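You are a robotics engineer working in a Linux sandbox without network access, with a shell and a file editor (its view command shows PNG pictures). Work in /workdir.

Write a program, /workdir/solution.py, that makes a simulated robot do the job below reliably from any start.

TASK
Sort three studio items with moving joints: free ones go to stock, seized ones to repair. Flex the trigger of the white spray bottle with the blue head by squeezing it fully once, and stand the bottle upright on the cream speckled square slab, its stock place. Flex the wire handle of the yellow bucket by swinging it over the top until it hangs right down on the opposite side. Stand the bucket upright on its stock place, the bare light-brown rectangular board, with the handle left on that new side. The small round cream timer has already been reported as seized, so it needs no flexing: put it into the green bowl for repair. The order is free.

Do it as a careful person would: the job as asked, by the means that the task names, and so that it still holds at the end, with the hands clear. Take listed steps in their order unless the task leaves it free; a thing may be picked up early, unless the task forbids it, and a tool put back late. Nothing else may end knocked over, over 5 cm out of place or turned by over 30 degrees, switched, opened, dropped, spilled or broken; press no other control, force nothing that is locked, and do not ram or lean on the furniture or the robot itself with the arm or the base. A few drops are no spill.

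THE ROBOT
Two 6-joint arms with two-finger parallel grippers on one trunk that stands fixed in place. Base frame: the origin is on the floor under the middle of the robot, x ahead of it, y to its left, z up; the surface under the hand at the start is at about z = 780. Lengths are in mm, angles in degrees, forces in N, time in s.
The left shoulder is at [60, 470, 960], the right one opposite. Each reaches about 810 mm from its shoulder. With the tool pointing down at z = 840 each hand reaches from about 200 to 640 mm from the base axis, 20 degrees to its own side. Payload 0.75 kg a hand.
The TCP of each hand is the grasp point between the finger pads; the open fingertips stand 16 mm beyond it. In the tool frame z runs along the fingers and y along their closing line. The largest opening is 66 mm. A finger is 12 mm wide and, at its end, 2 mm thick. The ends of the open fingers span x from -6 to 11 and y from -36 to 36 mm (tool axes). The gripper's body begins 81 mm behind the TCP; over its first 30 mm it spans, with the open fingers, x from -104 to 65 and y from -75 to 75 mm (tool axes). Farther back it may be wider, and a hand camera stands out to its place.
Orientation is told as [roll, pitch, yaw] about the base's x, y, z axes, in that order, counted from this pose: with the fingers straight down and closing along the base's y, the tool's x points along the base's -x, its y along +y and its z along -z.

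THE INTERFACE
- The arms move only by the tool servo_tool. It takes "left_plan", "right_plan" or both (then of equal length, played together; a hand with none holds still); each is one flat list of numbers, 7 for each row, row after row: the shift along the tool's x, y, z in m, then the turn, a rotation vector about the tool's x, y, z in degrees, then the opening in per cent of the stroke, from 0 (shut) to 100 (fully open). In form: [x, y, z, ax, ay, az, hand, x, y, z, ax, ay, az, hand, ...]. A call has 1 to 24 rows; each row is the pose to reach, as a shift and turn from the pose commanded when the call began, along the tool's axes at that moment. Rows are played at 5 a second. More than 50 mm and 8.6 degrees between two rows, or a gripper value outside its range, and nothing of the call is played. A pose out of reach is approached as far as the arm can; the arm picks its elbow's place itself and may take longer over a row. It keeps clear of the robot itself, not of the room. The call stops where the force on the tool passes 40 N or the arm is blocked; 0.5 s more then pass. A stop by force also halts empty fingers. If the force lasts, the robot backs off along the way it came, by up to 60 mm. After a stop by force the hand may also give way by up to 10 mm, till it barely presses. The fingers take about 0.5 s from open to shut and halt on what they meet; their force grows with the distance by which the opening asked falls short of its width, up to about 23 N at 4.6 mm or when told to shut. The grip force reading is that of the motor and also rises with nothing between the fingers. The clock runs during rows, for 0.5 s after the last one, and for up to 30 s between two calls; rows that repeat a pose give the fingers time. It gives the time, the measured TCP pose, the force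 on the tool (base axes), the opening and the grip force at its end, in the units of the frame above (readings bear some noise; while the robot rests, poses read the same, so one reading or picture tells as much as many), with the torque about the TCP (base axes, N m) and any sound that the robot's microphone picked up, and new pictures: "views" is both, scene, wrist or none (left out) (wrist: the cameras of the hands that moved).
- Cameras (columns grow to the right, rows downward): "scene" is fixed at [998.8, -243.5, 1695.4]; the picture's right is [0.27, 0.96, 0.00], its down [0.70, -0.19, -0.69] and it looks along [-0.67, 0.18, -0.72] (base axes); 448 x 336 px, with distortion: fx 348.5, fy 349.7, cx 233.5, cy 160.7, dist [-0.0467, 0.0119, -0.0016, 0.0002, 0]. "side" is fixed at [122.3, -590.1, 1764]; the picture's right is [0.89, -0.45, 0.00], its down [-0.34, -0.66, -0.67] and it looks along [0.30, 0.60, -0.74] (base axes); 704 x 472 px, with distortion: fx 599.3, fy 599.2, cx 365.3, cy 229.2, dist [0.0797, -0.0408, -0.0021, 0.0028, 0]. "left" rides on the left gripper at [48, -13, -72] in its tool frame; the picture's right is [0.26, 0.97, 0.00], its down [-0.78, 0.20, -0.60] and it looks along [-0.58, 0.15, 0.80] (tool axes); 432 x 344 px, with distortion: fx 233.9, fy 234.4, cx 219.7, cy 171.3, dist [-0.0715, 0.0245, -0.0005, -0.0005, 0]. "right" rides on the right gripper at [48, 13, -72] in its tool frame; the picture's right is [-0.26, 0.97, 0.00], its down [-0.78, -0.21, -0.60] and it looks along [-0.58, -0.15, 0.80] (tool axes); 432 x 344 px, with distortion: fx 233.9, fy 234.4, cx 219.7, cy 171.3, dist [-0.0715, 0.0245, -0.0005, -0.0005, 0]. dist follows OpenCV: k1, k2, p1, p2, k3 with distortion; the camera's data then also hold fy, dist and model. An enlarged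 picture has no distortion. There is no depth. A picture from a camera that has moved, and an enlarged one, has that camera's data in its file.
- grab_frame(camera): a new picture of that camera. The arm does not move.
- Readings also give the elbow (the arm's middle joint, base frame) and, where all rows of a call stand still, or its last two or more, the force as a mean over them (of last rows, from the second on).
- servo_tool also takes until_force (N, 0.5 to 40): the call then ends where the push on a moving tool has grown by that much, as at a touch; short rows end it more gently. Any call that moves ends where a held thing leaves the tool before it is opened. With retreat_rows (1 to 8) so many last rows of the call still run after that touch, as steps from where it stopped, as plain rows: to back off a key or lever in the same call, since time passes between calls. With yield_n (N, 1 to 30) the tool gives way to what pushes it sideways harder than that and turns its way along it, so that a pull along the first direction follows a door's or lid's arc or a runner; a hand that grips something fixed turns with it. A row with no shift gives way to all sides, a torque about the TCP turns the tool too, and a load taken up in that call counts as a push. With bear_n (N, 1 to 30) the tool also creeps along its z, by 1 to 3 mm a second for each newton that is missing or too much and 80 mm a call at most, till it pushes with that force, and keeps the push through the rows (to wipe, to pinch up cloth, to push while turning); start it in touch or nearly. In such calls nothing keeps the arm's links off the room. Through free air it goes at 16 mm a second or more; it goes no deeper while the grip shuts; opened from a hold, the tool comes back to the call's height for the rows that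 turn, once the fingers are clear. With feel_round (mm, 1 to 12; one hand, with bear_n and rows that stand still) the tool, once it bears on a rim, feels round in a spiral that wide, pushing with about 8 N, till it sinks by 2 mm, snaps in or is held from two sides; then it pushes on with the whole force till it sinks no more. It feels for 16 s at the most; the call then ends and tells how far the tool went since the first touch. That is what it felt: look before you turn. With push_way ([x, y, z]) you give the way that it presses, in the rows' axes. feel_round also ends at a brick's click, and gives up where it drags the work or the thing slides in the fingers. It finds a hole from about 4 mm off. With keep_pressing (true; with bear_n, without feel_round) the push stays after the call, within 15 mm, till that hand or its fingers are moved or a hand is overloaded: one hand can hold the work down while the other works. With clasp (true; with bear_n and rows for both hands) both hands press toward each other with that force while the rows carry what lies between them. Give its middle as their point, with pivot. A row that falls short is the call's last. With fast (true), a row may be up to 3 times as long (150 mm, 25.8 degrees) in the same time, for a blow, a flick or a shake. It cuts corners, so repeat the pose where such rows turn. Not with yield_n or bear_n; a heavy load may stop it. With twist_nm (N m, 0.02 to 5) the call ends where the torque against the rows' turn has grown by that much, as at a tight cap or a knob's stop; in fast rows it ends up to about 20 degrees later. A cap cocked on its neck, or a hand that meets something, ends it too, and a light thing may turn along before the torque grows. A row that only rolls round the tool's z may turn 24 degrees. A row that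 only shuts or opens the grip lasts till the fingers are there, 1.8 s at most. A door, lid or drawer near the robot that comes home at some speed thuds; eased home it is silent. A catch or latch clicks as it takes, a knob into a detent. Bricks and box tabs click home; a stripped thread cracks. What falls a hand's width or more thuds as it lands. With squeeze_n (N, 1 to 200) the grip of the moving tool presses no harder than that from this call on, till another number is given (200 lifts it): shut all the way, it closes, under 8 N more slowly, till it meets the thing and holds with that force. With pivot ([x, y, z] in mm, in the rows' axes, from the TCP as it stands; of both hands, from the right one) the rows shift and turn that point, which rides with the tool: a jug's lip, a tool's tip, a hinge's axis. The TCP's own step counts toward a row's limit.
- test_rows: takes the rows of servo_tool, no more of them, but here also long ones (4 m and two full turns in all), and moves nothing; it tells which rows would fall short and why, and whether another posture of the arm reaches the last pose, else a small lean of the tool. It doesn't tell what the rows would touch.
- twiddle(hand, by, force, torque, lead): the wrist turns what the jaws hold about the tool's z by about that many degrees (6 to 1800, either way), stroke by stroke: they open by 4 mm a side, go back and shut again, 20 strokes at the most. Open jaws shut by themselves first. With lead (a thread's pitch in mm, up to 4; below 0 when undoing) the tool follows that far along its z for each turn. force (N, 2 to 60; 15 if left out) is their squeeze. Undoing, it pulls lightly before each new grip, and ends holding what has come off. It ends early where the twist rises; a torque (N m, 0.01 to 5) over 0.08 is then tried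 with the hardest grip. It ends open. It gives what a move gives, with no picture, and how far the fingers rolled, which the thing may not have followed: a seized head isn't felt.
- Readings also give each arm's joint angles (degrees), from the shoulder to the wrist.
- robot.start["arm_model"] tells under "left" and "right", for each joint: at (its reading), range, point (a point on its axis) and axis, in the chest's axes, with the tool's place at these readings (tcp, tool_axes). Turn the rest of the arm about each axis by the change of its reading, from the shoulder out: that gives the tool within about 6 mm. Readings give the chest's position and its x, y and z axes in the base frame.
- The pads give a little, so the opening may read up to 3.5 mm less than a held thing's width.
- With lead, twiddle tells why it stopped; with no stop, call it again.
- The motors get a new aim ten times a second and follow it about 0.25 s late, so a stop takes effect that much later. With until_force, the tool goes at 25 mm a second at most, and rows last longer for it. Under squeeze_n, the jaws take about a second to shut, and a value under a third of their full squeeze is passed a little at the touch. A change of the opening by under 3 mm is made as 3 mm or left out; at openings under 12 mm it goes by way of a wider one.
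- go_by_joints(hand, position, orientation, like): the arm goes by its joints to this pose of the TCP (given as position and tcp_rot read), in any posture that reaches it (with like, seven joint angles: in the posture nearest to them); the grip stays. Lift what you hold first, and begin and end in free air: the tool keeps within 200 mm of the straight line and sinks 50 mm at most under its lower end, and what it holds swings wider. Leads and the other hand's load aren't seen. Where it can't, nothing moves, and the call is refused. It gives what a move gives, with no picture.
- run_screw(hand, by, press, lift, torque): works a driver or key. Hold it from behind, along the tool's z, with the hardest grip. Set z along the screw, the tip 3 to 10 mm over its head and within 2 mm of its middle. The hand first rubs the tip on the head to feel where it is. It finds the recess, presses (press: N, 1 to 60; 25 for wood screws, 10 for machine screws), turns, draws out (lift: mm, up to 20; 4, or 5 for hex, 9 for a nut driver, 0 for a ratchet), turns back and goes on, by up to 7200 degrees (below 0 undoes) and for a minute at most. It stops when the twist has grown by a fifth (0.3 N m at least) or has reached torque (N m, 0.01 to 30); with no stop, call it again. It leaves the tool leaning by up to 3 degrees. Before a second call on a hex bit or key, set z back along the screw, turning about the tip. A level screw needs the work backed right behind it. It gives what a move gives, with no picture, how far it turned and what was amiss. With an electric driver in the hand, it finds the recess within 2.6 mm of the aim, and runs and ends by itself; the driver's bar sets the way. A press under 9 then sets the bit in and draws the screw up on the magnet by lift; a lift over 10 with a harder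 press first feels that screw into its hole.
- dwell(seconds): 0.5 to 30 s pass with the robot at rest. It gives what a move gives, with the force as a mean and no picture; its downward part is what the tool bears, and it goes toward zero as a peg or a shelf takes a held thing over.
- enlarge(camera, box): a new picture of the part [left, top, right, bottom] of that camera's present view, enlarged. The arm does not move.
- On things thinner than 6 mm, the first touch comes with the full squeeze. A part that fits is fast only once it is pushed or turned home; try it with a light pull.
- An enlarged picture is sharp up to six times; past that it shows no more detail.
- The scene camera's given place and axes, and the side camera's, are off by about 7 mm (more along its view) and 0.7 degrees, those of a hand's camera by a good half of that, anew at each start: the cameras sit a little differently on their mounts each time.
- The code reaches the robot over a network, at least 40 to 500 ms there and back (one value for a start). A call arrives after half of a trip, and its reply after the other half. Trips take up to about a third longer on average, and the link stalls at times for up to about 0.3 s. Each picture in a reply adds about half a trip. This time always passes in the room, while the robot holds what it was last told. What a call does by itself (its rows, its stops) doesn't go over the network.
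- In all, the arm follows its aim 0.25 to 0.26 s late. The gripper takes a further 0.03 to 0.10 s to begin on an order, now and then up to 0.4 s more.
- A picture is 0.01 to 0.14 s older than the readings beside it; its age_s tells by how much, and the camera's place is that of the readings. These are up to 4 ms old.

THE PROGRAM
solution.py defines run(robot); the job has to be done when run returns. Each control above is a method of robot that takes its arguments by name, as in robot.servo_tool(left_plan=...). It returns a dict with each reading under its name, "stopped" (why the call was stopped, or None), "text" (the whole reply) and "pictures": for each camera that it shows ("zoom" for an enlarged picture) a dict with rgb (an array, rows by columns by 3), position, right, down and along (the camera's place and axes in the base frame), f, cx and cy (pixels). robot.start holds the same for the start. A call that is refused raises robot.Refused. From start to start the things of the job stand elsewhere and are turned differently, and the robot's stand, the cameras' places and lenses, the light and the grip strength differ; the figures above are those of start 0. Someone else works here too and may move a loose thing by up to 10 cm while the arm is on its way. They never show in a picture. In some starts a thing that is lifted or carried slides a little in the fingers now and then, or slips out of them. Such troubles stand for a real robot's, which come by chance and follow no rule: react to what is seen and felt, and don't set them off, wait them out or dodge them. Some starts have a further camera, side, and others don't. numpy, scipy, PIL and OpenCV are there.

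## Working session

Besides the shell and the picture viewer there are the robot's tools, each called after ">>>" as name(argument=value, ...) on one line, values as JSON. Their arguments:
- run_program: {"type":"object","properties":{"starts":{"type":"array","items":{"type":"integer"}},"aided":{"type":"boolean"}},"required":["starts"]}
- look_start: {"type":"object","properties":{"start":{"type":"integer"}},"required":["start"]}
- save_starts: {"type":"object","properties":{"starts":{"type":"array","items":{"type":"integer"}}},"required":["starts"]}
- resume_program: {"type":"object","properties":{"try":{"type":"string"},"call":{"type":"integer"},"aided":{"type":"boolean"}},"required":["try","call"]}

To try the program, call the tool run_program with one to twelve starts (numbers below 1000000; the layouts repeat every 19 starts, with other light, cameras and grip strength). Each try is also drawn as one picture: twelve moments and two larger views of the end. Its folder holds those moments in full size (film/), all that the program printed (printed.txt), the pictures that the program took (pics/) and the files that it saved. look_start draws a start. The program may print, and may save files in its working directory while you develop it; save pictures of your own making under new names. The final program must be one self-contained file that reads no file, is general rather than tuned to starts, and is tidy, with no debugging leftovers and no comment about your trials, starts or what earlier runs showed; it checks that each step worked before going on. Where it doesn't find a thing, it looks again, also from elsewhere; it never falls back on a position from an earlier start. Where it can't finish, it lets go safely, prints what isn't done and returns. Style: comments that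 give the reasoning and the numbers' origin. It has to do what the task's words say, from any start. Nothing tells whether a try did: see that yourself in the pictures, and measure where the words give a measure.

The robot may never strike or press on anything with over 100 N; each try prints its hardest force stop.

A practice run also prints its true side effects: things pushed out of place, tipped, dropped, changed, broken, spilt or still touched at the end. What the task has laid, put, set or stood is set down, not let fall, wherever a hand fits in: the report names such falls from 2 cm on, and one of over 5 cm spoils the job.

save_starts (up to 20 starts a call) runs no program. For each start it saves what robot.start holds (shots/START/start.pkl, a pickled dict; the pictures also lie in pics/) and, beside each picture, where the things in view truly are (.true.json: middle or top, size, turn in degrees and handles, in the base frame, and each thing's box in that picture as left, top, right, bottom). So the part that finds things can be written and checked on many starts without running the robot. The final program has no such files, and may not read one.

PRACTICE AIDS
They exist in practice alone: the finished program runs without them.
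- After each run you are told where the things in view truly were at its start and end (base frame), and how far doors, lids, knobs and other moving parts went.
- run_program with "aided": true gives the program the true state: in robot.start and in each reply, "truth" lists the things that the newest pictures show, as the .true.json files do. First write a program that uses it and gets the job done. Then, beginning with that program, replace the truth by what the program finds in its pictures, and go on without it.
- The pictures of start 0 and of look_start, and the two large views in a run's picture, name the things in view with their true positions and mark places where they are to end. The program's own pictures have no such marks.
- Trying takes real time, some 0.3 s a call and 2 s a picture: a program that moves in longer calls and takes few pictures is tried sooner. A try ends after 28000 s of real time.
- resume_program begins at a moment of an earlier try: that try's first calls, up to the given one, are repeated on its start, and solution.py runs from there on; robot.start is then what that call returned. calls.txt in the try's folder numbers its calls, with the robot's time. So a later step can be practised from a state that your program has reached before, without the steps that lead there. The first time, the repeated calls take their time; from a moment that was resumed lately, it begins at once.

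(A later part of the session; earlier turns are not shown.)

>>> run_program(starts=[356,352,314,355,357,358,359,360], aided=true)

```text
start 356: the program ran to its end; ended at 296 s after 276 calls; force stops 0; side effects: none; picture: runs/071_start356/film.png
truly, at the start (base frame, mm): kitchen timer middle [300.0, 164.0, 797.0], turned -68.0 degrees; scrap bowl middle [350.0, 310.0, 806.0], turned -90.0 degrees; reclaim bucket handle middle [347.0, -290.0, 1018.0], turned to 93.0 degrees (shut 93.0, open -93.0); trigger of the water sprayer middle [570.0, 42.0, 939.0], turned to -0.0 degrees (shut 0.0, open 22.0); water sprayer middle [570.0, 13.0, 882.0], turned -90.0 degrees; kiln shelf middle [554.0, 264.0, 785.0], turned 83.0 degrees; reclaim bucket middle [480.0, -290.0, 912.0], turned -90.0 degrees; spare board middle [400.0, -30.0, 783.0], turned -90.0 degrees
truly, at the end (base frame, mm): kitchen timer middle [349.0, 310.0, 804.0], turned -46.0 degrees; scrap bowl middle [350.0, 310.0, 806.0], turned -90.0 degrees; reclaim bucket handle middle [503.0, -105.0, 1025.0], turned to -93.0 degrees (shut 93.0, open -93.0); trigger of the water sprayer middle [527.0, 288.0, 949.0], turned to -0.0 degrees (shut 0.0, open 22.0); water sprayer middle [526.0, 259.0, 892.0], turned -92.0 degrees; kiln shelf middle [554.0, 264.0, 785.0], turned 83.0 degrees; reclaim bucket middle [389.0, -38.0, 919.0], turned -120.0 degrees; spare board middle [400.0, -30.0, 783.0], turned -90.0 degrees; dial middle [349.0, 310.0, 835.0], turned to 0.0 degrees (shut 0.0, open 355.0)
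truly, parts that move: reclaim bucket handle turns from 93 (shut) to -93 (open) degrees: 93 at the start, -93 to 93 on the way, -93 at the end; trigger of the water sprayer turns from 0 (shut) to 22 (open) degrees: -0 at the start, -0 to 22 on the way, -0 at the end; dial turns from 0 (shut) to 355 (open) degrees: 0 at the start, 0 to 0 on the way, 0 at the end
(no side camera)
done: timer into the bowl
done: spray bottle flexed and on the slab
done: bucket handle swung over and bucket on the board

start 352: the program ran to its end; ended at 301 s after 268 calls; force stops 0; side effects: none; picture: runs/071_start352/film.png
truly, at the start (base frame, mm): kitchen timer middle [373.0, 285.0, 797.0], turned 162.0 degrees; scrap bowl middle [339.0, 500.0, 806.0], turned -101.0 degrees; reclaim bucket handle middle [297.0, -240.0, 1018.0], turned to 93.0 degrees (shut 93.0, open -93.0); trigger of the water sprayer middle [520.0, 92.0, 939.0], turned to -0.0 degrees (shut 0.0, open 22.0); water sprayer middle [520.0, 63.0, 882.0], turned -90.0 degrees; kiln shelf middle [527.0, 269.0, 785.0], turned 94.0 degrees; reclaim bucket middle [430.0, -240.0, 912.0], turned -90.0 degrees; spare board middle [350.0, 20.0, 783.0], turned -90.0 degrees; dial middle [373.0, 285.0, 828.0], turned to 0.0 degrees (shut 0.0, open 355.0); pat of clay middle [553.0, -496.0, 800.0], turned -2.0 degrees; pat of clay middle [553.0, -400.0, 800.0], turned -90.0 degrees
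truly, at the end (base frame, mm): kitchen timer middle [338.0, 500.0, 804.0], turned -161.0 degrees; scrap bowl middle [339.0, 500.0, 806.0], turned -101.0 degrees; reclaim bucket handle middle [476.0, -47.0, 1025.0], turned to -93.0 degrees (shut 93.0, open -93.0); trigger of the water sprayer middle [506.0, 302.0, 949.0], turned to -0.0 degrees (shut 0.0, open 22.0); water sprayer middle [506.0, 272.0, 892.0], turned -90.0 degrees; kiln shelf middle [527.0, 269.0, 785.0], turned 94.0 degrees; reclaim bucket middle [359.0, 15.0, 919.0], turned -118.0 degrees; spare board middle [350.0, 20.0, 783.0], turned -90.0 degrees; dial middle [338.0, 500.0, 835.0], turned to 0.0 degrees (shut 0.0, open 355.0); pat of clay middle [553.0, -496.0, 800.0], turned -2.0 degrees; pat of clay middle [553.0, -400.0, 800.0], turned -90.0 degrees
truly, parts that move: reclaim bucket handle turns from 93 (shut) to -93 (open) degrees: 93 at the start, -93 to 93 on the way, -93 at the end; trigger of the water sprayer turns from 0 (shut) to 22 (open) degrees: -0 at the start, -0 to 22 on the way, -0 at the end; dial turns from 0 (shut) to 355 (open) degrees: 0 at the start, 0 to 0 on the way, 0 at the end
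(no side camera)
done: timer into the bowl
done: spray bottle flexed and on the slab
done: bucket handle swung over and bucket on the board

start 314: the program ran to its end; ended at 409 s after 367 calls; force stops 0; side effects: none; picture: runs/071_start314/film.png
truly, at the start (base frame, mm): kitchen timer middle [373.0, 285.0, 797.0], turned 162.0 degrees; scrap bowl middle [339.0, 500.0, 806.0], turned -101.0 degrees; reclaim bucket handle middle [297.0, -240.0, 1018.0], turned to 93.0 degrees (shut 93.0, open -93.0); trigger of the water sprayer middle [520.0, 92.0, 939.0], turned to -0.0 degrees (shut 0.0, open 22.0); water sprayer middle [520.0, 63.0, 882.0], turned -90.0 degrees; kiln shelf middle [527.0, 269.0, 785.0], turned 94.0 degrees; reclaim bucket middle [430.0, -240.0, 912.0], turned -90.0 degrees; spare board middle [350.0, 20.0, 783.0], turned -90.0 degrees; dial middle [373.0, 285.0, 828.0], turned to 0.0 degrees (shut 0.0, open 355.0); pat of clay middle [553.0, -496.0, 800.0], turned -2.0 degrees; pat of clay middle [553.0, -400.0, 800.0], turned -90.0 degrees
truly, at the end (base frame, mm): kitchen timer middle [340.0, 502.0, 804.0], turned -164.0 degrees; scrap bowl middle [339.0, 500.0, 806.0], turned -101.0 degrees; reclaim bucket handle middle [550.0, -220.0, 1022.0], turned to -93.0 degrees (shut 93.0, open -93.0); trigger of the water sprayer middle [502.0, 293.0, 949.0], turned to -0.0 degrees (shut 0.0, open 22.0); water sprayer middle [500.0, 263.0, 892.0], turned -95.0 degrees; kiln shelf middle [527.0, 269.0, 785.0], turned 94.0 degrees; reclaim bucket middle [418.0, -220.0, 916.0], turned -88.0 degrees; spare board middle [350.0, 20.0, 783.0], turned -90.0 degrees; dial middle [340.0, 502.0, 835.0], turned to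 0.0 degrees (shut 0.0, open 355.0); pat of clay middle [553.0, -496.0, 800.0], turned -2.0 degrees; pat of clay middle [553.0, -400.0, 800.0], turned -90.0 degrees
truly, parts that move: reclaim bucket handle turns from 93 (shut) to -93 (open) degrees: 93 at the start, -93 to 93 on the way, -93 at the end; trigger of the water sprayer turns from 0 (shut) to 22 (open) degrees: -0 at the start, -0 to 22 on the way, -0 at the end; dial turns from 0 (shut) to 355 (open) degrees: 0 at the start, 0 to 0 on the way, 0 at the end
done: timer into the bowl
done: spray bottle flexed and on the slab
bucket handle swung over and bucket on the board: the right arm was stopped: stopped in row 2 (right hand): the held thing left the tool; the commanded pose is now the measured one; looking again
bucket handle swung over and bucket on the board: the bucket's handle is not to be seen; looking again
bucket handle swung over and bucket on the board: the bucket's handle is not to be seen; looking again
bucket handle swung over and bucket on the board: the bucket's handle is not to be seen; looking again
bucket handle swung over and bucket on the board: the bucket's handle is not to be seen; looking again
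bucket handle swung over and bucket on the board: the bucket's handle is not to be seen; looking again
bucket handle swung over and bucket on the board: the bucket's handle is not to be seen; looking again
bucket handle swung over and bucket on the board: the bucket's handle is not to be seen; looking again
NOT done: bucket handle swung over and bucket on the board

start 355: the program ran to its end; ended at 278 s after 299 calls; force stops 0; side effects: none; picture: runs/071_start355/film.png
truly, at the start (base frame, mm): kitchen timer middle [307.0, 208.0, 797.0], turned 171.0 degrees; scrap bowl middle [287.0, 426.0, 806.0], turned 15.0 degrees; reclaim bucket handle middle [297.0, -240.0, 1018.0], turned to 93.0 degrees (shut 93.0, open -93.0); trigger of the water sprayer middle [520.0, 92.0, 939.0], turned to -0.0 degrees (shut 0.0, open 22.0); water sprayer middle [520.0, 63.0, 882.0], turned -90.0 degrees; kiln shelf middle [534.0, 284.0, 785.0], turned -174.0 degrees; reclaim bucket middle [430.0, -240.0, 912.0], turned -90.0 degrees; spare board middle [350.0, 20.0, 783.0], turned -90.0 degrees; dial middle [307.0, 208.0, 828.0], turned to 0.0 degrees (shut 0.0, open 355.0); pat of clay middle [553.0, -496.0, 800.0], turned -2.0 degrees; pat of clay middle [553.0, -400.0, 800.0], turned -90.0 degrees
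truly, at the end (base frame, mm): kitchen timer middle [288.0, 424.0, 804.0], turned -155.0 degrees; scrap bowl middle [288.0, 426.0, 806.0], turned 15.0 degrees; reclaim bucket handle middle [462.0, -47.0, 1025.0], turned to -93.0 degrees (shut 93.0, open -93.0); trigger of the water sprayer middle [514.0, 312.0, 949.0], turned to -0.0 degrees (shut 0.0, open 22.0); water sprayer middle [513.0, 282.0, 892.0], turned -91.0 degrees; kiln shelf middle [534.0, 284.0, 785.0], turned -174.0 degrees; reclaim bucket middle [347.0, 19.0, 919.0], turned -120.0 degrees; spare board middle [350.0, 20.0, 783.0], turned -90.0 degrees; dial middle [288.0, 424.0, 835.0], turned to 0.0 degrees (shut 0.0, open 355.0); pat of clay middle [553.0, -496.0, 800.0], turned -2.0 degrees; pat of clay middle [553.0, -400.0, 800.0], turned -90.0 degrees
truly, parts that move: reclaim bucket handle turns from 93 (shut) to -93 (open) degrees: 93 at the start, -93 to 93 on the way, -93 at the end; trigger of the water sprayer turns from 0 (shut) to 22 (open) degrees: -0 at the start, -0 to 22 on the way, -0 at the end; dial turns from 0 (shut) to 355 (open) degrees: 0 at the start, 0 to 0 on the way, 0 at the end
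done: timer into the bowl
done: spray bottle flexed and on the slab
done: bucket handle swung over and bucket on the board

start 357: the program ran to its end; ended at 302 s after 332 calls; force stops 0; side effects: none; picture: runs/071_start357/film.png
truly, at the start (base frame, mm): kitchen timer middle [298.0, 233.0, 797.0], turned -168.0 degrees; scrap bowl middle [326.0, 359.0, 806.0], turned -179.0 degrees; reclaim bucket handle middle [347.0, -240.0, 1018.0], turned to 93.0 degrees (shut 93.0, open -93.0); trigger of the water sprayer middle [570.0, 92.0, 939.0], turned to -0.0 degrees (shut 0.0, open 22.0); water sprayer middle [570.0, 63.0, 882.0], turned -90.0 degrees; kiln shelf middle [545.0, 307.0, 785.0], turned 91.0 degrees; reclaim bucket middle [480.0, -240.0, 912.0], turned -90.0 degrees; spare board middle [400.0, 20.0, 783.0], turned -90.0 degrees; dial middle [298.0, 233.0, 828.0], turned to 0.0 degrees (shut 0.0, open 355.0)
truly, at the end (base frame, mm): kitchen timer middle [327.0, 361.0, 804.0], turned -146.0 degrees; scrap bowl middle [326.0, 359.0, 806.0], turned -179.0 degrees; reclaim bucket handle middle [519.0, -49.0, 1025.0], turned to -93.0 degrees (shut 93.0, open -93.0); trigger of the water sprayer middle [521.0, 333.0, 949.0], turned to -0.0 degrees (shut 0.0, open 22.0); water sprayer middle [519.0, 303.0, 892.0], turned -94.0 degrees; kiln shelf middle [545.0, 307.0, 785.0], turned 91.0 degrees; reclaim bucket middle [404.0, 16.0, 919.0], turned -119.0 degrees; spare board middle [400.0, 20.0, 783.0], turned -90.0 degrees; dial middle [327.0, 361.0, 835.0], turned to 0.3 degrees (shut 0.0, open 355.0)
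truly, parts that move: reclaim bucket handle turns from 93 (shut) to -93 (open) degrees: 93 at the start, -93 to 93 on the way, -93 at the end; trigger of the water sprayer turns from 0 (shut) to 22 (open) degrees: -0 at the start, -0 to 22 on the way, -0 at the end; dial turns from 0 (shut) to 355 (open) degrees: 0 at the start, 0 to 0.4 on the way, 0.3 at the end
done: timer into the bowl
done: spray bottle flexed and on the slab
done: bucket handle swung over and bucket on the board

start 358: the program ran to its end; ended at 375 s after 276 calls; force stops 0; side effects: none; picture: runs/071_start358/film.png
truly, at the start (base frame, mm): kitchen timer middle [368.0, 312.0, 797.0], turned -6.0 degrees; scrap bowl middle [432.0, 467.0, 806.0], turned 168.0 degrees; reclaim bucket handle middle [347.0, -240.0, 1018.0], turned to 93.0 degrees (shut 93.0, open -93.0); trigger of the water sprayer middle [570.0, 92.0, 939.0], turned to -0.0 degrees (shut 0.0, open 22.0); water sprayer middle [570.0, 63.0, 882.0], turned -90.0 degrees; kiln shelf middle [510.0, 270.0, 785.0], turned -90.0 degrees; reclaim bucket middle [480.0, -240.0, 912.0], turned -90.0 degrees; spare board middle [400.0, 20.0, 783.0], turned -90.0 degrees; dial middle [368.0, 312.0, 828.0], turned to 0.0 degrees (shut 0.0, open 355.0)
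truly, at the end (base frame, mm): kitchen timer middle [436.0, 466.0, 804.0], turned 24.0 degrees; scrap bowl middle [434.0, 467.0, 806.0], turned 168.0 degrees; reclaim bucket handle middle [508.0, -43.0, 1025.0], turned to -93.0 degrees (shut 93.0, open -93.0); trigger of the water sprayer middle [492.0, 299.0, 949.0], turned to -0.0 degrees (shut 0.0, open 22.0); water sprayer middle [490.0, 269.0, 892.0], turned -93.0 degrees; kiln shelf middle [510.0, 270.0, 785.0], turned -90.0 degrees; reclaim bucket middle [393.0, 23.0, 919.0], turned -120.0 degrees; spare board middle [400.0, 20.0, 783.0], turned -90.0 degrees; dial middle [436.0, 466.0, 835.0], turned to 0.0 degrees (shut 0.0, open 355.0)
truly, parts that move: reclaim bucket handle turns from 93 (shut) to -93 (open) degrees: 93 at the start, -93 to 93 on the way, -93 at the end; trigger of the water sprayer turns from 0 (shut) to 22 (open) degrees: -0 at the start, -0 to 22 on the way, -0 at the end; dial turns from 0 (shut) to 355 (open) degrees: 0 at the start, 0 to 0 on the way, 0 at the end
(no side camera)
done: timer into the bowl
done: spray bottle flexed and on the slab
done: bucket handle swung over and bucket on the board

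start 359: the program ran to its end; ended at 326 s after 298 calls; force stops 0; side effects: none; picture: runs/071_start359/film.png
truly, at the start (base frame, mm): kitchen timer middle [303.0, 239.0, 797.0], turned 11.0 degrees; scrap bowl middle [282.0, 376.0, 806.0], turned 154.0 degrees; reclaim bucket handle middle [297.0, -240.0, 1018.0], turned to 93.0 degrees (shut 93.0, open -93.0); trigger of the water sprayer middle [520.0, 92.0, 939.0], turned to -0.0 degrees (shut 0.0, open 22.0); water sprayer middle [520.0, 63.0, 882.0], turned -90.0 degrees; kiln shelf middle [511.0, 278.0, 785.0], turned -1.0 degrees; reclaim bucket middle [430.0, -240.0, 912.0], turned -90.0 degrees; spare board middle [350.0, 20.0, 783.0], turned -90.0 degrees; dial middle [303.0, 239.0, 828.0], turned to 0.0 degrees (shut 0.0, open 355.0); pat of clay middle [553.0, -496.0, 800.0], turned -2.0 degrees; pat of clay middle [553.0, -400.0, 800.0], turned -90.0 degrees
truly, at the end (base frame, mm): kitchen timer middle [284.0, 375.0, 804.0], turned 32.0 degrees; scrap bowl middle [282.0, 376.0, 806.0], turned 154.0 degrees; reclaim bucket handle middle [465.0, -48.0, 1025.0], turned to -93.0 degrees (shut 93.0, open -93.0); trigger of the water sprayer middle [488.0, 307.0, 949.0], turned to -0.0 degrees (shut 0.0, open 22.0); water sprayer middle [488.0, 278.0, 892.0], turned -91.0 degrees; kiln shelf middle [511.0, 278.0, 785.0], turned -1.0 degrees; reclaim bucket middle [347.0, 13.0, 919.0], turned -118.0 degrees; spare board middle [350.0, 20.0, 783.0], turned -90.0 degrees; dial middle [284.0, 375.0, 835.0], turned to 0.0 degrees (shut 0.0, open 355.0); pat of clay middle [553.0, -496.0, 800.0], turned -2.0 degrees; pat of clay middle [553.0, -400.0, 800.0], turned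 -90.0 degrees
truly, parts that move: reclaim bucket handle turns from 93 (shut) to -93 (open) degrees: 93 at the start, -93 to 93 on the way, -93 at the end; trigger of the water sprayer turns from 0 (shut) to 22 (open) degrees: -0 at the start, -0 to 22 on the way, -0 at the end; dial turns from 0 (shut) to 355 (open) degrees: 0 at the start, 0 to 0 on the way, 0 at the end
done: timer into the bowl
done: spray bottle flexed and on the slab
done: bucket handle swung over and bucket on the board

start 360: the program ran to its end; ended at 326 s after 347 calls; force stops 0; side effects: none; picture: runs/071_start360/film.png
truly, at the start (base frame, mm): kitchen timer middle [330.0, 155.0, 797.0], turned 57.0 degrees; scrap bowl middle [399.0, 344.0, 806.0], turned 9.0 degrees; reclaim bucket handle middle [347.0, -390.0, 1018.0], turned to 93.0 degrees (shut 93.0, open -93.0); trigger of the water sprayer middle [570.0, -58.0, 939.0], turned to -0.0 degrees (shut 0.0, open 22.0); water sprayer middle [570.0, -87.0, 882.0], turned -90.0 degrees; kiln shelf middle [491.0, 144.0, 785.0], turned 175.0 degrees; reclaim bucket middle [480.0, -390.0, 912.0], turned -90.0 degrees; spare board middle [400.0, -130.0, 783.0], turned -90.0 degrees
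truly, at the end (base frame, mm): kitchen timer middle [401.0, 344.0, 804.0], turned 80.0 degrees; scrap bowl middle [399.0, 344.0, 806.0], turned 9.0 degrees; reclaim bucket handle middle [514.0, -192.0, 1025.0], turned to -93.0 degrees (shut 93.0, open -93.0); trigger of the water sprayer middle [442.0, 172.0, 949.0], turned to -0.0 degrees (shut 0.0, open 22.0); water sprayer middle [462.0, 150.0, 892.0], turned -49.0 degrees; kiln shelf middle [491.0, 144.0, 785.0], turned 175.0 degrees; reclaim bucket middle [397.0, -130.0, 919.0], turned -118.0 degrees; spare board middle [400.0, -130.0, 783.0], turned -90.0 degrees; dial middle [401.0, 344.0, 835.0], turned to 0.1 degrees (shut 0.0, open 355.0)
truly, parts that move: reclaim bucket handle turns from 93 (shut) to -93 (open) degrees: 93 at the start, -93 to 93 on the way, -93 at the end; trigger of the water sprayer turns from 0 (shut) to 22 (open) degrees: -0 at the start, -0 to 22 on the way, -0 at the end; dial turns from 0 (shut) to 355 (open) degrees: 0 at the start, 0 to 0.1 on the way, 0.1 at the end; left table drawer slides from 0 (shut) to 330 (open) mm: 0 at the start, 0 to 0 on the way, 0 at the end
timer into the bowl: the left arm was stopped: stopped in row 13 (left hand): the held thing left the tool; the commanded pose is now the measured one; looking again
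done: timer into the bowl
done: spray bottle flexed and on the slab
done: bucket handle swung over and bucket on the board
```

```bash
cd /workdir; ls; ls runs | tail -20; cat runs/071_start314/log.txt | cut -c1-260 | head -150
```

```text
dev
pics
runs
shots
solution.py
start0
059_start352
060_start352
061_start352
062_start352
063_start314
064_start314
065_start326
066_start314
067_start314
068_start314
069_start314
070_start314
071_start314
071_start352
071_start355
071_start356
071_start357
071_start358
071_start359
071_start360
2 0s   sight scene timer 0.85 [376.1 270.  779.6  -4.6] err [  3.1 -15. ]
4 0s   sight side timer 0.89 [365.2 265.6 779.7 -17.7] err [ -7.8 -19.4]
6 0s   sight scene bowl 0.99 [344.1 485.3 780.2  -3.5] err [  5.1 -14.7]
8 0s   sight side bowl 0.82 [330.  475.9 779.7  -1.8] err [ -9.  -24.1]
12 0s   sight scene bottle 0.69 [518.8  34.1 779.5  89.8] err [ -1.2 -15.9]
14 0s   sight side bottle 0.77 [511.6  33.3 779.9  90.4] err [ -8.4 -16.7]
18 0s   sight scene slab 0.48 [528.6 253.3 779.9   2.9] err [  1.6 -15.7]
20 0s   sight side slab 0.83 [515.  245.7 780.4   3.8] err [-12.  -23.3]
22 0s   sight scene bucket 0.95 [ 425.3 -253.7  779.6    2.3] err [ -4.7 -13.7]
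24 0s   sight side bucket 0.81 [ 423.8 -252.9  780.1    9.1] err [ -6.2 -12.9]
26 0s   sight scene board 0.83 [347.8   8.9 781.1  -0.8] err [ -2.2 -11.1]
28 0s   sight side board 0.82 [341.7   2.1 779.6   0. ] err [ -8.3 -17.9]
30 0s confirm bowl True
32 0s   sight scene timer 0.86 [376.  270.  779.6  -2.6] err [  3. -15.]
34 0s   sight side timer 0.87 [365.2 265.5 779.7 -14.5] err [ -7.8 -19.5]
35 19s travel left p [ 312.2  308.1 1001.3] q [ 33. -10. 112.   0.  78.  -0.] gap 66.0 grip 0.1 F [ 2.1 -0.3  7.5]
36 19s   track timer True [374.2 285.1 776.6 -33.2  -1.    0.3   0. ] sup 0.86
38 21s   track timer True [374.2 284.2 778.8 -33.3  -2.   -0.3   0.1] sup 0.90
41 24s   track timer True [374.2 285.7 779.3 -33.3  -2.1  -0.1   0.1] sup 0.95
44 26s   track timer True [374.1 285.2 779.7 -33.1  -2.3  -0.2   0.1] sup 0.90
44 26s close_in timer err [-0.1 -0.3  0.2]
46 28s   track timer True [374.3 285.2 779.6 -33.4  -2.3  -0.3   0.2] sup 0.80
48 32s fingers left (0,) {} p [374.6 286.5 814.6] q [ 31.  19. 115.  -2.  47.  -0.] gap 60.8 grip 20.2 F [ 7.5 -3.7 11. ]
51 37s picked ('timer', 62.0, 86.5) p [375.  285.6 902.3] q [ 31.   9. 110.  -2.  62.  -1.] gap 60.8 grip 20.3 F [ 4.7 -2.9 -8.6]
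52 37s   TRUE timer [374. 284. 885. 161.   1.]
54 41s   TRUE timer [ 353.  496.  876. -164.    1.]
54 41s   track bowl True [337.2 501.3 779.9   2.2  -2.   -0.5   0.2] sup 0.70
56 43s   TRUE timer [ 338.  499.  867. -163.    0.]
56 43s   track bowl True [337.3 500.1 779.7   2.3  -1.8  -0.7   0.8] sup 0.74
59 50s STOP stopped in row 17 (left hand): the force on the tool changed by as much as was asked; the commanded pose now l
60 51s STOP stopped in row 3 (left hand): the force on the tool changed by as much as was asked; the commanded pose now li
61 52s set_down level 822.7 p [339.6 501.5 828.3] q [ -5.   5. 134.  -3.  41.  -1.] gap 60.8 grip 20.2 F [10.8 -0.3 -2.2]
62 52s   TRUE timer [ 340.  502.  804. -164.    0.]
63 55s fingers left (66.0,) {} p [339.1 501.5 828.1] q [ -5.   4. 134.  -3.  41.  -2.] gap 66.0 grip 0.0 F [ 9.6 -0.7 -5.1]
67 59s   track bowl True [337.2 497.4 779.1   2.1  -1.9  -1.    0.9] sup 1.00
67 59s   track timer True [341.9 498.6 786.    2.1  -2.2  -1.7   1. ] sup 0.98
69 64s travel left p [ 300.3  472.  1162.7] q [ -0. -20.  90.  -0. 109.  -0.] gap 66.0 grip 0.1 F [-10.3   1.4 -13. ]
69 64s PRINT done: timer into the bowl
71 64s confirm slab True
75 64s   sight scene bottle 0.68 [518.8  34.1 779.5  89.7] err [ -1.2 -15.9]
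77 64s   sight side bottle 0.77 [511.6  33.3 780.   90.4] err [ -8.4 -16.7]
80 81s travel left p [390.   43.3 959. ] q [ 73.  35.  94.  86. -75. -51.] gap 66.0 grip 0.1 F [ 1.8 -3.8  4.9]
81 81s   track bottle True [520.   35.  781.4  89.2  -3.6  -0.4   1.1] sup 0.85
83 83s   track bottle True [519.5  36.9 780.5  89.2  -3.7   0.2   1.6] sup 0.77
85 84s   track bottle True [518.7  37.7 780.9  89.4  -3.9  -0.2   1.8] sup 0.67
87 86s   track bottle True [518.7  37.8 780.8  89.3  -3.9  -0.4   1.8] sup 0.73
91 89s   track bottle True [518.7  37.8 780.5  89.2  -4.   -0.2   1.8] sup 0.73
91 89s close_in bottle err [ 0.5 -0.5  0.4]
95 96s fingers left (0,) {'squeeze': 15} p [513.4  53.1 944.2] q [ 58.  42.  84.  75. -61. -55.] gap 52.1 grip 12.6 F [-3.4  4.8  4.2]
96 96s   TRUE bottle [520.  68. 882. -90.   0.]
96 96s   TRUE trigger [22.]
97 98s fingers left (0,) {} p [513.4  53.  944.1] q [ 58.  42.  84.  75. -61. -55.] gap 51.8 grip 19.8 F [-3.8  5.8  4.4]
99 100s fingers left (66.0,) {} p [514.1  53.8 944. ] q [ 58.  42.  84.  75. -61. -56.] gap 66.0 grip 0.3 F [-3.6  4.7  3.3]
100 100s   TRUE bottle [520.  62. 882. -90.   0.]
100 100s   TRUE trigger [-0.]
103 103s   track bottle True [518.6  36.9 780.3  89.2  -4.   -0.2   1.8] sup 0.58
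107 108s   TRUE bottle [519.  60. 882. -94.   0.]
107 108s   track bottle True [516.8  34.8 780.5  85.2  -3.9  -0.2   1.9] sup 0.63
111 123s travel left p [ 297.3  470.9 1161.1] q [ -1. -20.  91.   1. 109.  -1.] gap 65.8 grip 0.1 F [ 3.1 -0.1 -0.9]
113 123s confirm slab True
117 123s   sight scene bottle 0.66 [516.3  31.  779.5  84.8] err [ -1.5 -16. ]
119 123s   sight side bottle 0.73 [509.2  30.1 780.   85.3] err [ -8.7 -17. ]
122 140s travel left p [386.8  38.7 943.3] q [ 73.  35.  98.  82. -71. -47.] gap 43.8 grip 0.1 F [-0.1  0.4  4.8]
123 140s   track bottle True [519.5  32.  777.9  83.9  -3.5   1.4   1.3] sup 0.91
126 143s   track bottle True [516.7  33.3 779.6  83.3  -4.1   0.5   1.4] sup 0.75
129 146s   track bottle True [516.1  33.9 780.   83.4  -4.2   0.3   1.5] sup 0.66
129 146s close_in bottle err [-1.2 -0.7 -2.2]
132 151s fingers left (0,) {} p [513.   33.8 925.6] q [ 58.  44.  84.  70. -58. -52.] gap 28.5 grip 19.7 F [-5.2  8.   4.2]
135 155s picked ('bottle', 30.0, np.float64(26.271160983472328)) p [512.2  34.3 950.4] q [ 58.  41.  84.  72. -56. -56.] gap 28.5 grip 20.0 F [  0.5   0.4 -13.5]
136 155s   TRUE bottle [518.  59. 907. -95.   0.]
137 155s   grip [-0.3 -0.7 -1.1] [-0.   0.8 -0.3]
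140 159s   TRUE bottle [512. 128. 912. -95.   1.]
140 159s   grip [-0.3 -0.2 -1.6] [-0.   1.1 -0. ]
143 162s   TRUE bottle [505. 196. 912. -95.   1.]
143 162s   grip [-0.2 -0.6 -1.2] [-0.   1.  -0.1]
145 165s   TRUE bottle [496. 263. 911. -95.   1.]
145 165s   grip [-0.1 -0.9 -0.9] [0.  0.8 0. ]
147 165s confirm slab True
149 170s STOP stopped in row 9 (left hand): the force on the tool changed by as much as was asked; the commanded pose now li
150 171s STOP stopped in row 3 (left hand): the force on the tool changed by as much as was asked; the commanded pose now li
151 172s set_down level 936.7 p [492.4 239.  932.9] q [ 42.  23. 128.  42. -63. -22.] gap 28.5 grip 19.8 F [ 9.3 -6.5 -9.7]
152 172s   TRUE bottle [497. 264. 893. -95.   2.]
154 176s fingers left (44.0,) {} p [492.  239.4 934.8] q [ 42.  22. 128.  42. -62. -23.] gap 44.5 grip 0.1 F [  5.4  -4.6 -12.2]
155 176s   TRUE bottle [500. 263. 892. -95.   0.]
159 190s travel left p [ 297.3  471.1 1161.2] q [ -1. -21.  91.   1. 108.  -1.] gap 44.5 grip 0.0 F [ 3.8 -1.2  3.1]
161 190s confirm slab True
165 190s   sight scene bottle 0.59 [504.7 231.2 780.3  84.5] err [  5.8 -18.9]
167 190s   sight side bottle 0.77 [494.4 237.6 780.3  85.4] err [ -4.5 -12.5]
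171 190s   sight scene bottle 0.57 [499.6 234.6 789.4  84.7] err [  0.8 -15.5]
173 190s   sight side bottle 0.75 [489.4 230.9 789.5  85.4] err [ -9.5 -19.2]
173 190s PRINT done: spray bottle flexed and on the slab
175 190s confirm board True
177 190s   sight scene bucket 0.95 [ 425.4 -253.8  779.6   -1.7] err [ -4.6 -13.8]
179 190s   sight side bucket 0.81 [ 423.8 -253.   780.1   10.4] err [ -6.2 -13. ]
180 206s travel right p [ 161.6 -211.9 1085.2] q [102.  -6. 112. -53. 106.  20.] gap 66.0 grip 0.2 F [1.5 1.  5.5]
181 206s   track bucket True [ 432.2 -237.3  782.2    0.     2.2    1.9   -1.2] sup 0.76
181 206s match_handle -1 0.0 [0.95, 0.0, -93.0]
181 206s plan ('right', (array([ 424.6, -253.4,  779.8,    0. ]), 1, -15, -35, 'board', -25))
182 207s travel right p [ 161.9 -213.8 1083.2] q [102.  -6. 113. -53. 106.  21.] gap 66.0 grip 0.0 F [1.7 2.2 5.4]
183 207s   track bucket+h True [ 434.2 -235.1  785.5    0.4    2.5    1.3   -1. ] sup 0.79
185 210s   track bucket+h True [ 430.9 -234.3  785.4    0.1    2.8    1.1   -0.9] sup 0.58
187 212s   track bucket+h True [ 431.  -233.1  785.3    0.4    3.     0.9   -0.9] sup 0.59
191 215s   track bucket+h True [ 431.3 -233.3  785.3    0.4    3.1    0.9   -0.9] sup 0.60
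191 215s close_in bucket err [-0.6 -0.3 -0.3]
193 215s confirm bucket True
195 217s   track bucket+h True [ 431.3 -232.8  785.5    0.5    3.1    0.9   -0.9] sup 0.61
197 220s   TRUE handle [83.3]
197 220s   follow -83: roller 0.95+0.80 d [-0.3 -0.5] sw -83.4 rim 0.15 d [-0.1  0.  -0.4] -> [ 431.7 -233.1  785.5    0.5    3.     0.9   -0.9]
199 222s   TRUE handle [72.5]
199 222s   follow -72: roller 0.66+0.78 d [-0.7 -0.6] sw -72.5 rim 0.19 d [-0.  -0.  -0.2] -> [ 432.3 -233.8  785.1    0.5    2.9    0.9   -1. ]
201 224s   TRUE bucket [ 430. -242.  912.  -89.    0.]
201 224s   TRUE handle [67.7]
201 224s   follow -68: roller 0.74+0.72 d [  9.3 -14.8] sw -66.0 rim 0.09 d [0.6 0.2 1.7] -> [ 445.1 -223.8  778.8    3.1    3.6    1.3    1.3]
203 226s   follow -60: roller 0.30+0.22 d [ 3.8 -0.3] sw -64.5 rim 0.61 d [-2.9  1.  -0.6] -> [ 442.2 -222.8  778.2    3.     3.6    2.     0.8]
204 228s fingers right (30.0,) {} p [ 318.8 -227.  1102.9] q [ 75.  -8. 115. -69.  84.   6.] gap 30.1 grip 0.3 F [-1.5  2.7 -8.1]
205 228s   TRUE handle [60.7]
207 229s   TRUE handle [55.6]
207 229s   follow -53: roller 0.77+0.71 d [-2.7 -0.7] sw -53.7 rim 0.02 d [0.5 0.  0.6] -> [ 442.5 -225.5  777.2    2.8    3.9    1.9    0.7]
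209 231s   TRUE handle [51.]
209 231s   follow -47: roller 0.73+0.75 d [-0.8  2.3] sw -50.2 rim 0.04 d [-1.2 -0.1 -1.4] -> [ 441.1 -226.3  779.1    2.6    4.3    1.9    0.7]
211 233s   TRUE handle [41.8]
211 233s   follow -40: roller 0.75+0.72 d [-3.8  1.1] sw -42.3 rim 0.04 d [ 0.9 -0.   0.9] -> [ 440.6 -230.2  780.     2.2    4.5    1.8    0.8]
213 234s   TRUE handle [34.6]
213 234s   follow -33: roller 0.75+0.73 d [-5.4  2. ] sw -37.0 rim 0.07 d [ 2.3 -0.1  1.9] -> [ 440.2 -235.6  782.     1.4    5.1    1.8    1. ]
215 236s   TRUE handle [24.8]
215 236s   follow -27: roller 0.74+0.75 d [-7.2 -1.7] sw -26.8 rim 0.28 d [-3.1  0.1 -1.4] -> [ 435.3 -242.7  777.7    0.6    4.8    0.4   -0.4]
217 238s   TRUE handle [20.5]
217 238s   follow -20: roller 0.74+0.79 d [ 0.5 -1.3] sw -21.6 rim 0.49 d [0.8 0.1 0.4] -> [ 436.4 -242.2  776.9    0.8    4.4    0.3   -1.4]
219 240s   TRUE handle [12.3]
219 240s   follow -13: roller 0.71+0.81 d [ 1.1 -1.8] sw -13.9 rim 0.65 d [-0.8 -0.1 -0.2] -> [ 434.3 -241.2  774.5    1.1    3.7    0.6   -2.6]
221 241s   TRUE handle [7.6]
221 241s   follow -7: roller 0.60+0.79 d [ 0.7 -1. ] sw -9.2 rim 0.65 d [-0.4 -0.  -0.1] -> [ 433.6 -240.5  773.4    1.2    3.5    0.7   -2.7]
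223 243s   TRUE handle [1.2]
223 243s   follow 0: roller 0.58+0.75 d [ 0.9 -1.1] sw -2.3 rim 0.65 d [ 0. -0. -0.] -> [ 432.1 -239.6  772.3    1.4    3.5    0.9   -2.6]
226 245s   follow 0: roller 0.66+0.82 d [ 0.2 -0. ] sw -1.7 rim 0.67 d [ 0. -0. -0.] -> [ 431.3 -239.4  772.3    1.4    3.4    1.1   -2.6]
229 248s   follow 0: roller 0.65+0.80 d [ 0.  -0.2] sw -1.5 rim 0.68 d [ 0. -0. -0.] -> [ 430.5 -239.5  772.     1.4    3.3    1.3   -2.6]
231 248s confirm board True
234 253s fingers right (0,) {} p [ 429.2 -232.9 1161.9] q [  18.   -9.   96.   42.   58. -104.] gap 16.9 grip 20.2 F [12.5  1.9  3.8]
237 257s STOP stopped in row 2 (right hand): the held thing left the tool; the commanded pose is now the measured one
237 257s PRINT bucket handle swung over and bucket on the board: the right arm was stopped: stopped in row 2 (right hand): the held thing left the tool; the commanded pose is now the measured one; looking again
238 259s fingers right (14.0,) {} p [ 429.9 -232.1 1196.7] q [ 18.  -8.  88.  39.  63. -99.] gap 14.0 grip 0.0 F [0.4 1.3 1.1]
239 259s   TRUE bucket [ 418. -220.  916.  -88.    2.]
239 259s   TRUE handle [-93.]
241 266s travel right p [ 302.  -469.  1159.4] q [ -0. -19.  90.   1. 109.  -0.] gap 14.0 grip 0.1 F [12.6  1.7  9. ]
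243 266s confirm board True
245 266s   sight scene bucket 0.92 [ 413.7 -234.6  780.3    1.3] err [ -4.3 -14.6]
247 266s   sight side bucket 0.78 [ 415.3 -233.3  779.9  -17. ] err [ -2.7 -13.3]
248 272s travel right p [ 293.4 -192.6 1240.3] q [ 79.  -3.  79. -63. 101. -19.] gap 66.0 grip 0.1 F [ -2.6 -13.5 -11.1]
249 272s   track bucket True [ 431.4 -234.1  782.4    0.5    0.2    1.    -0. ] sup 0.49
249 272s match_handle 0 0.5328297479309896 [0.64, 6.53, -8.0]
```

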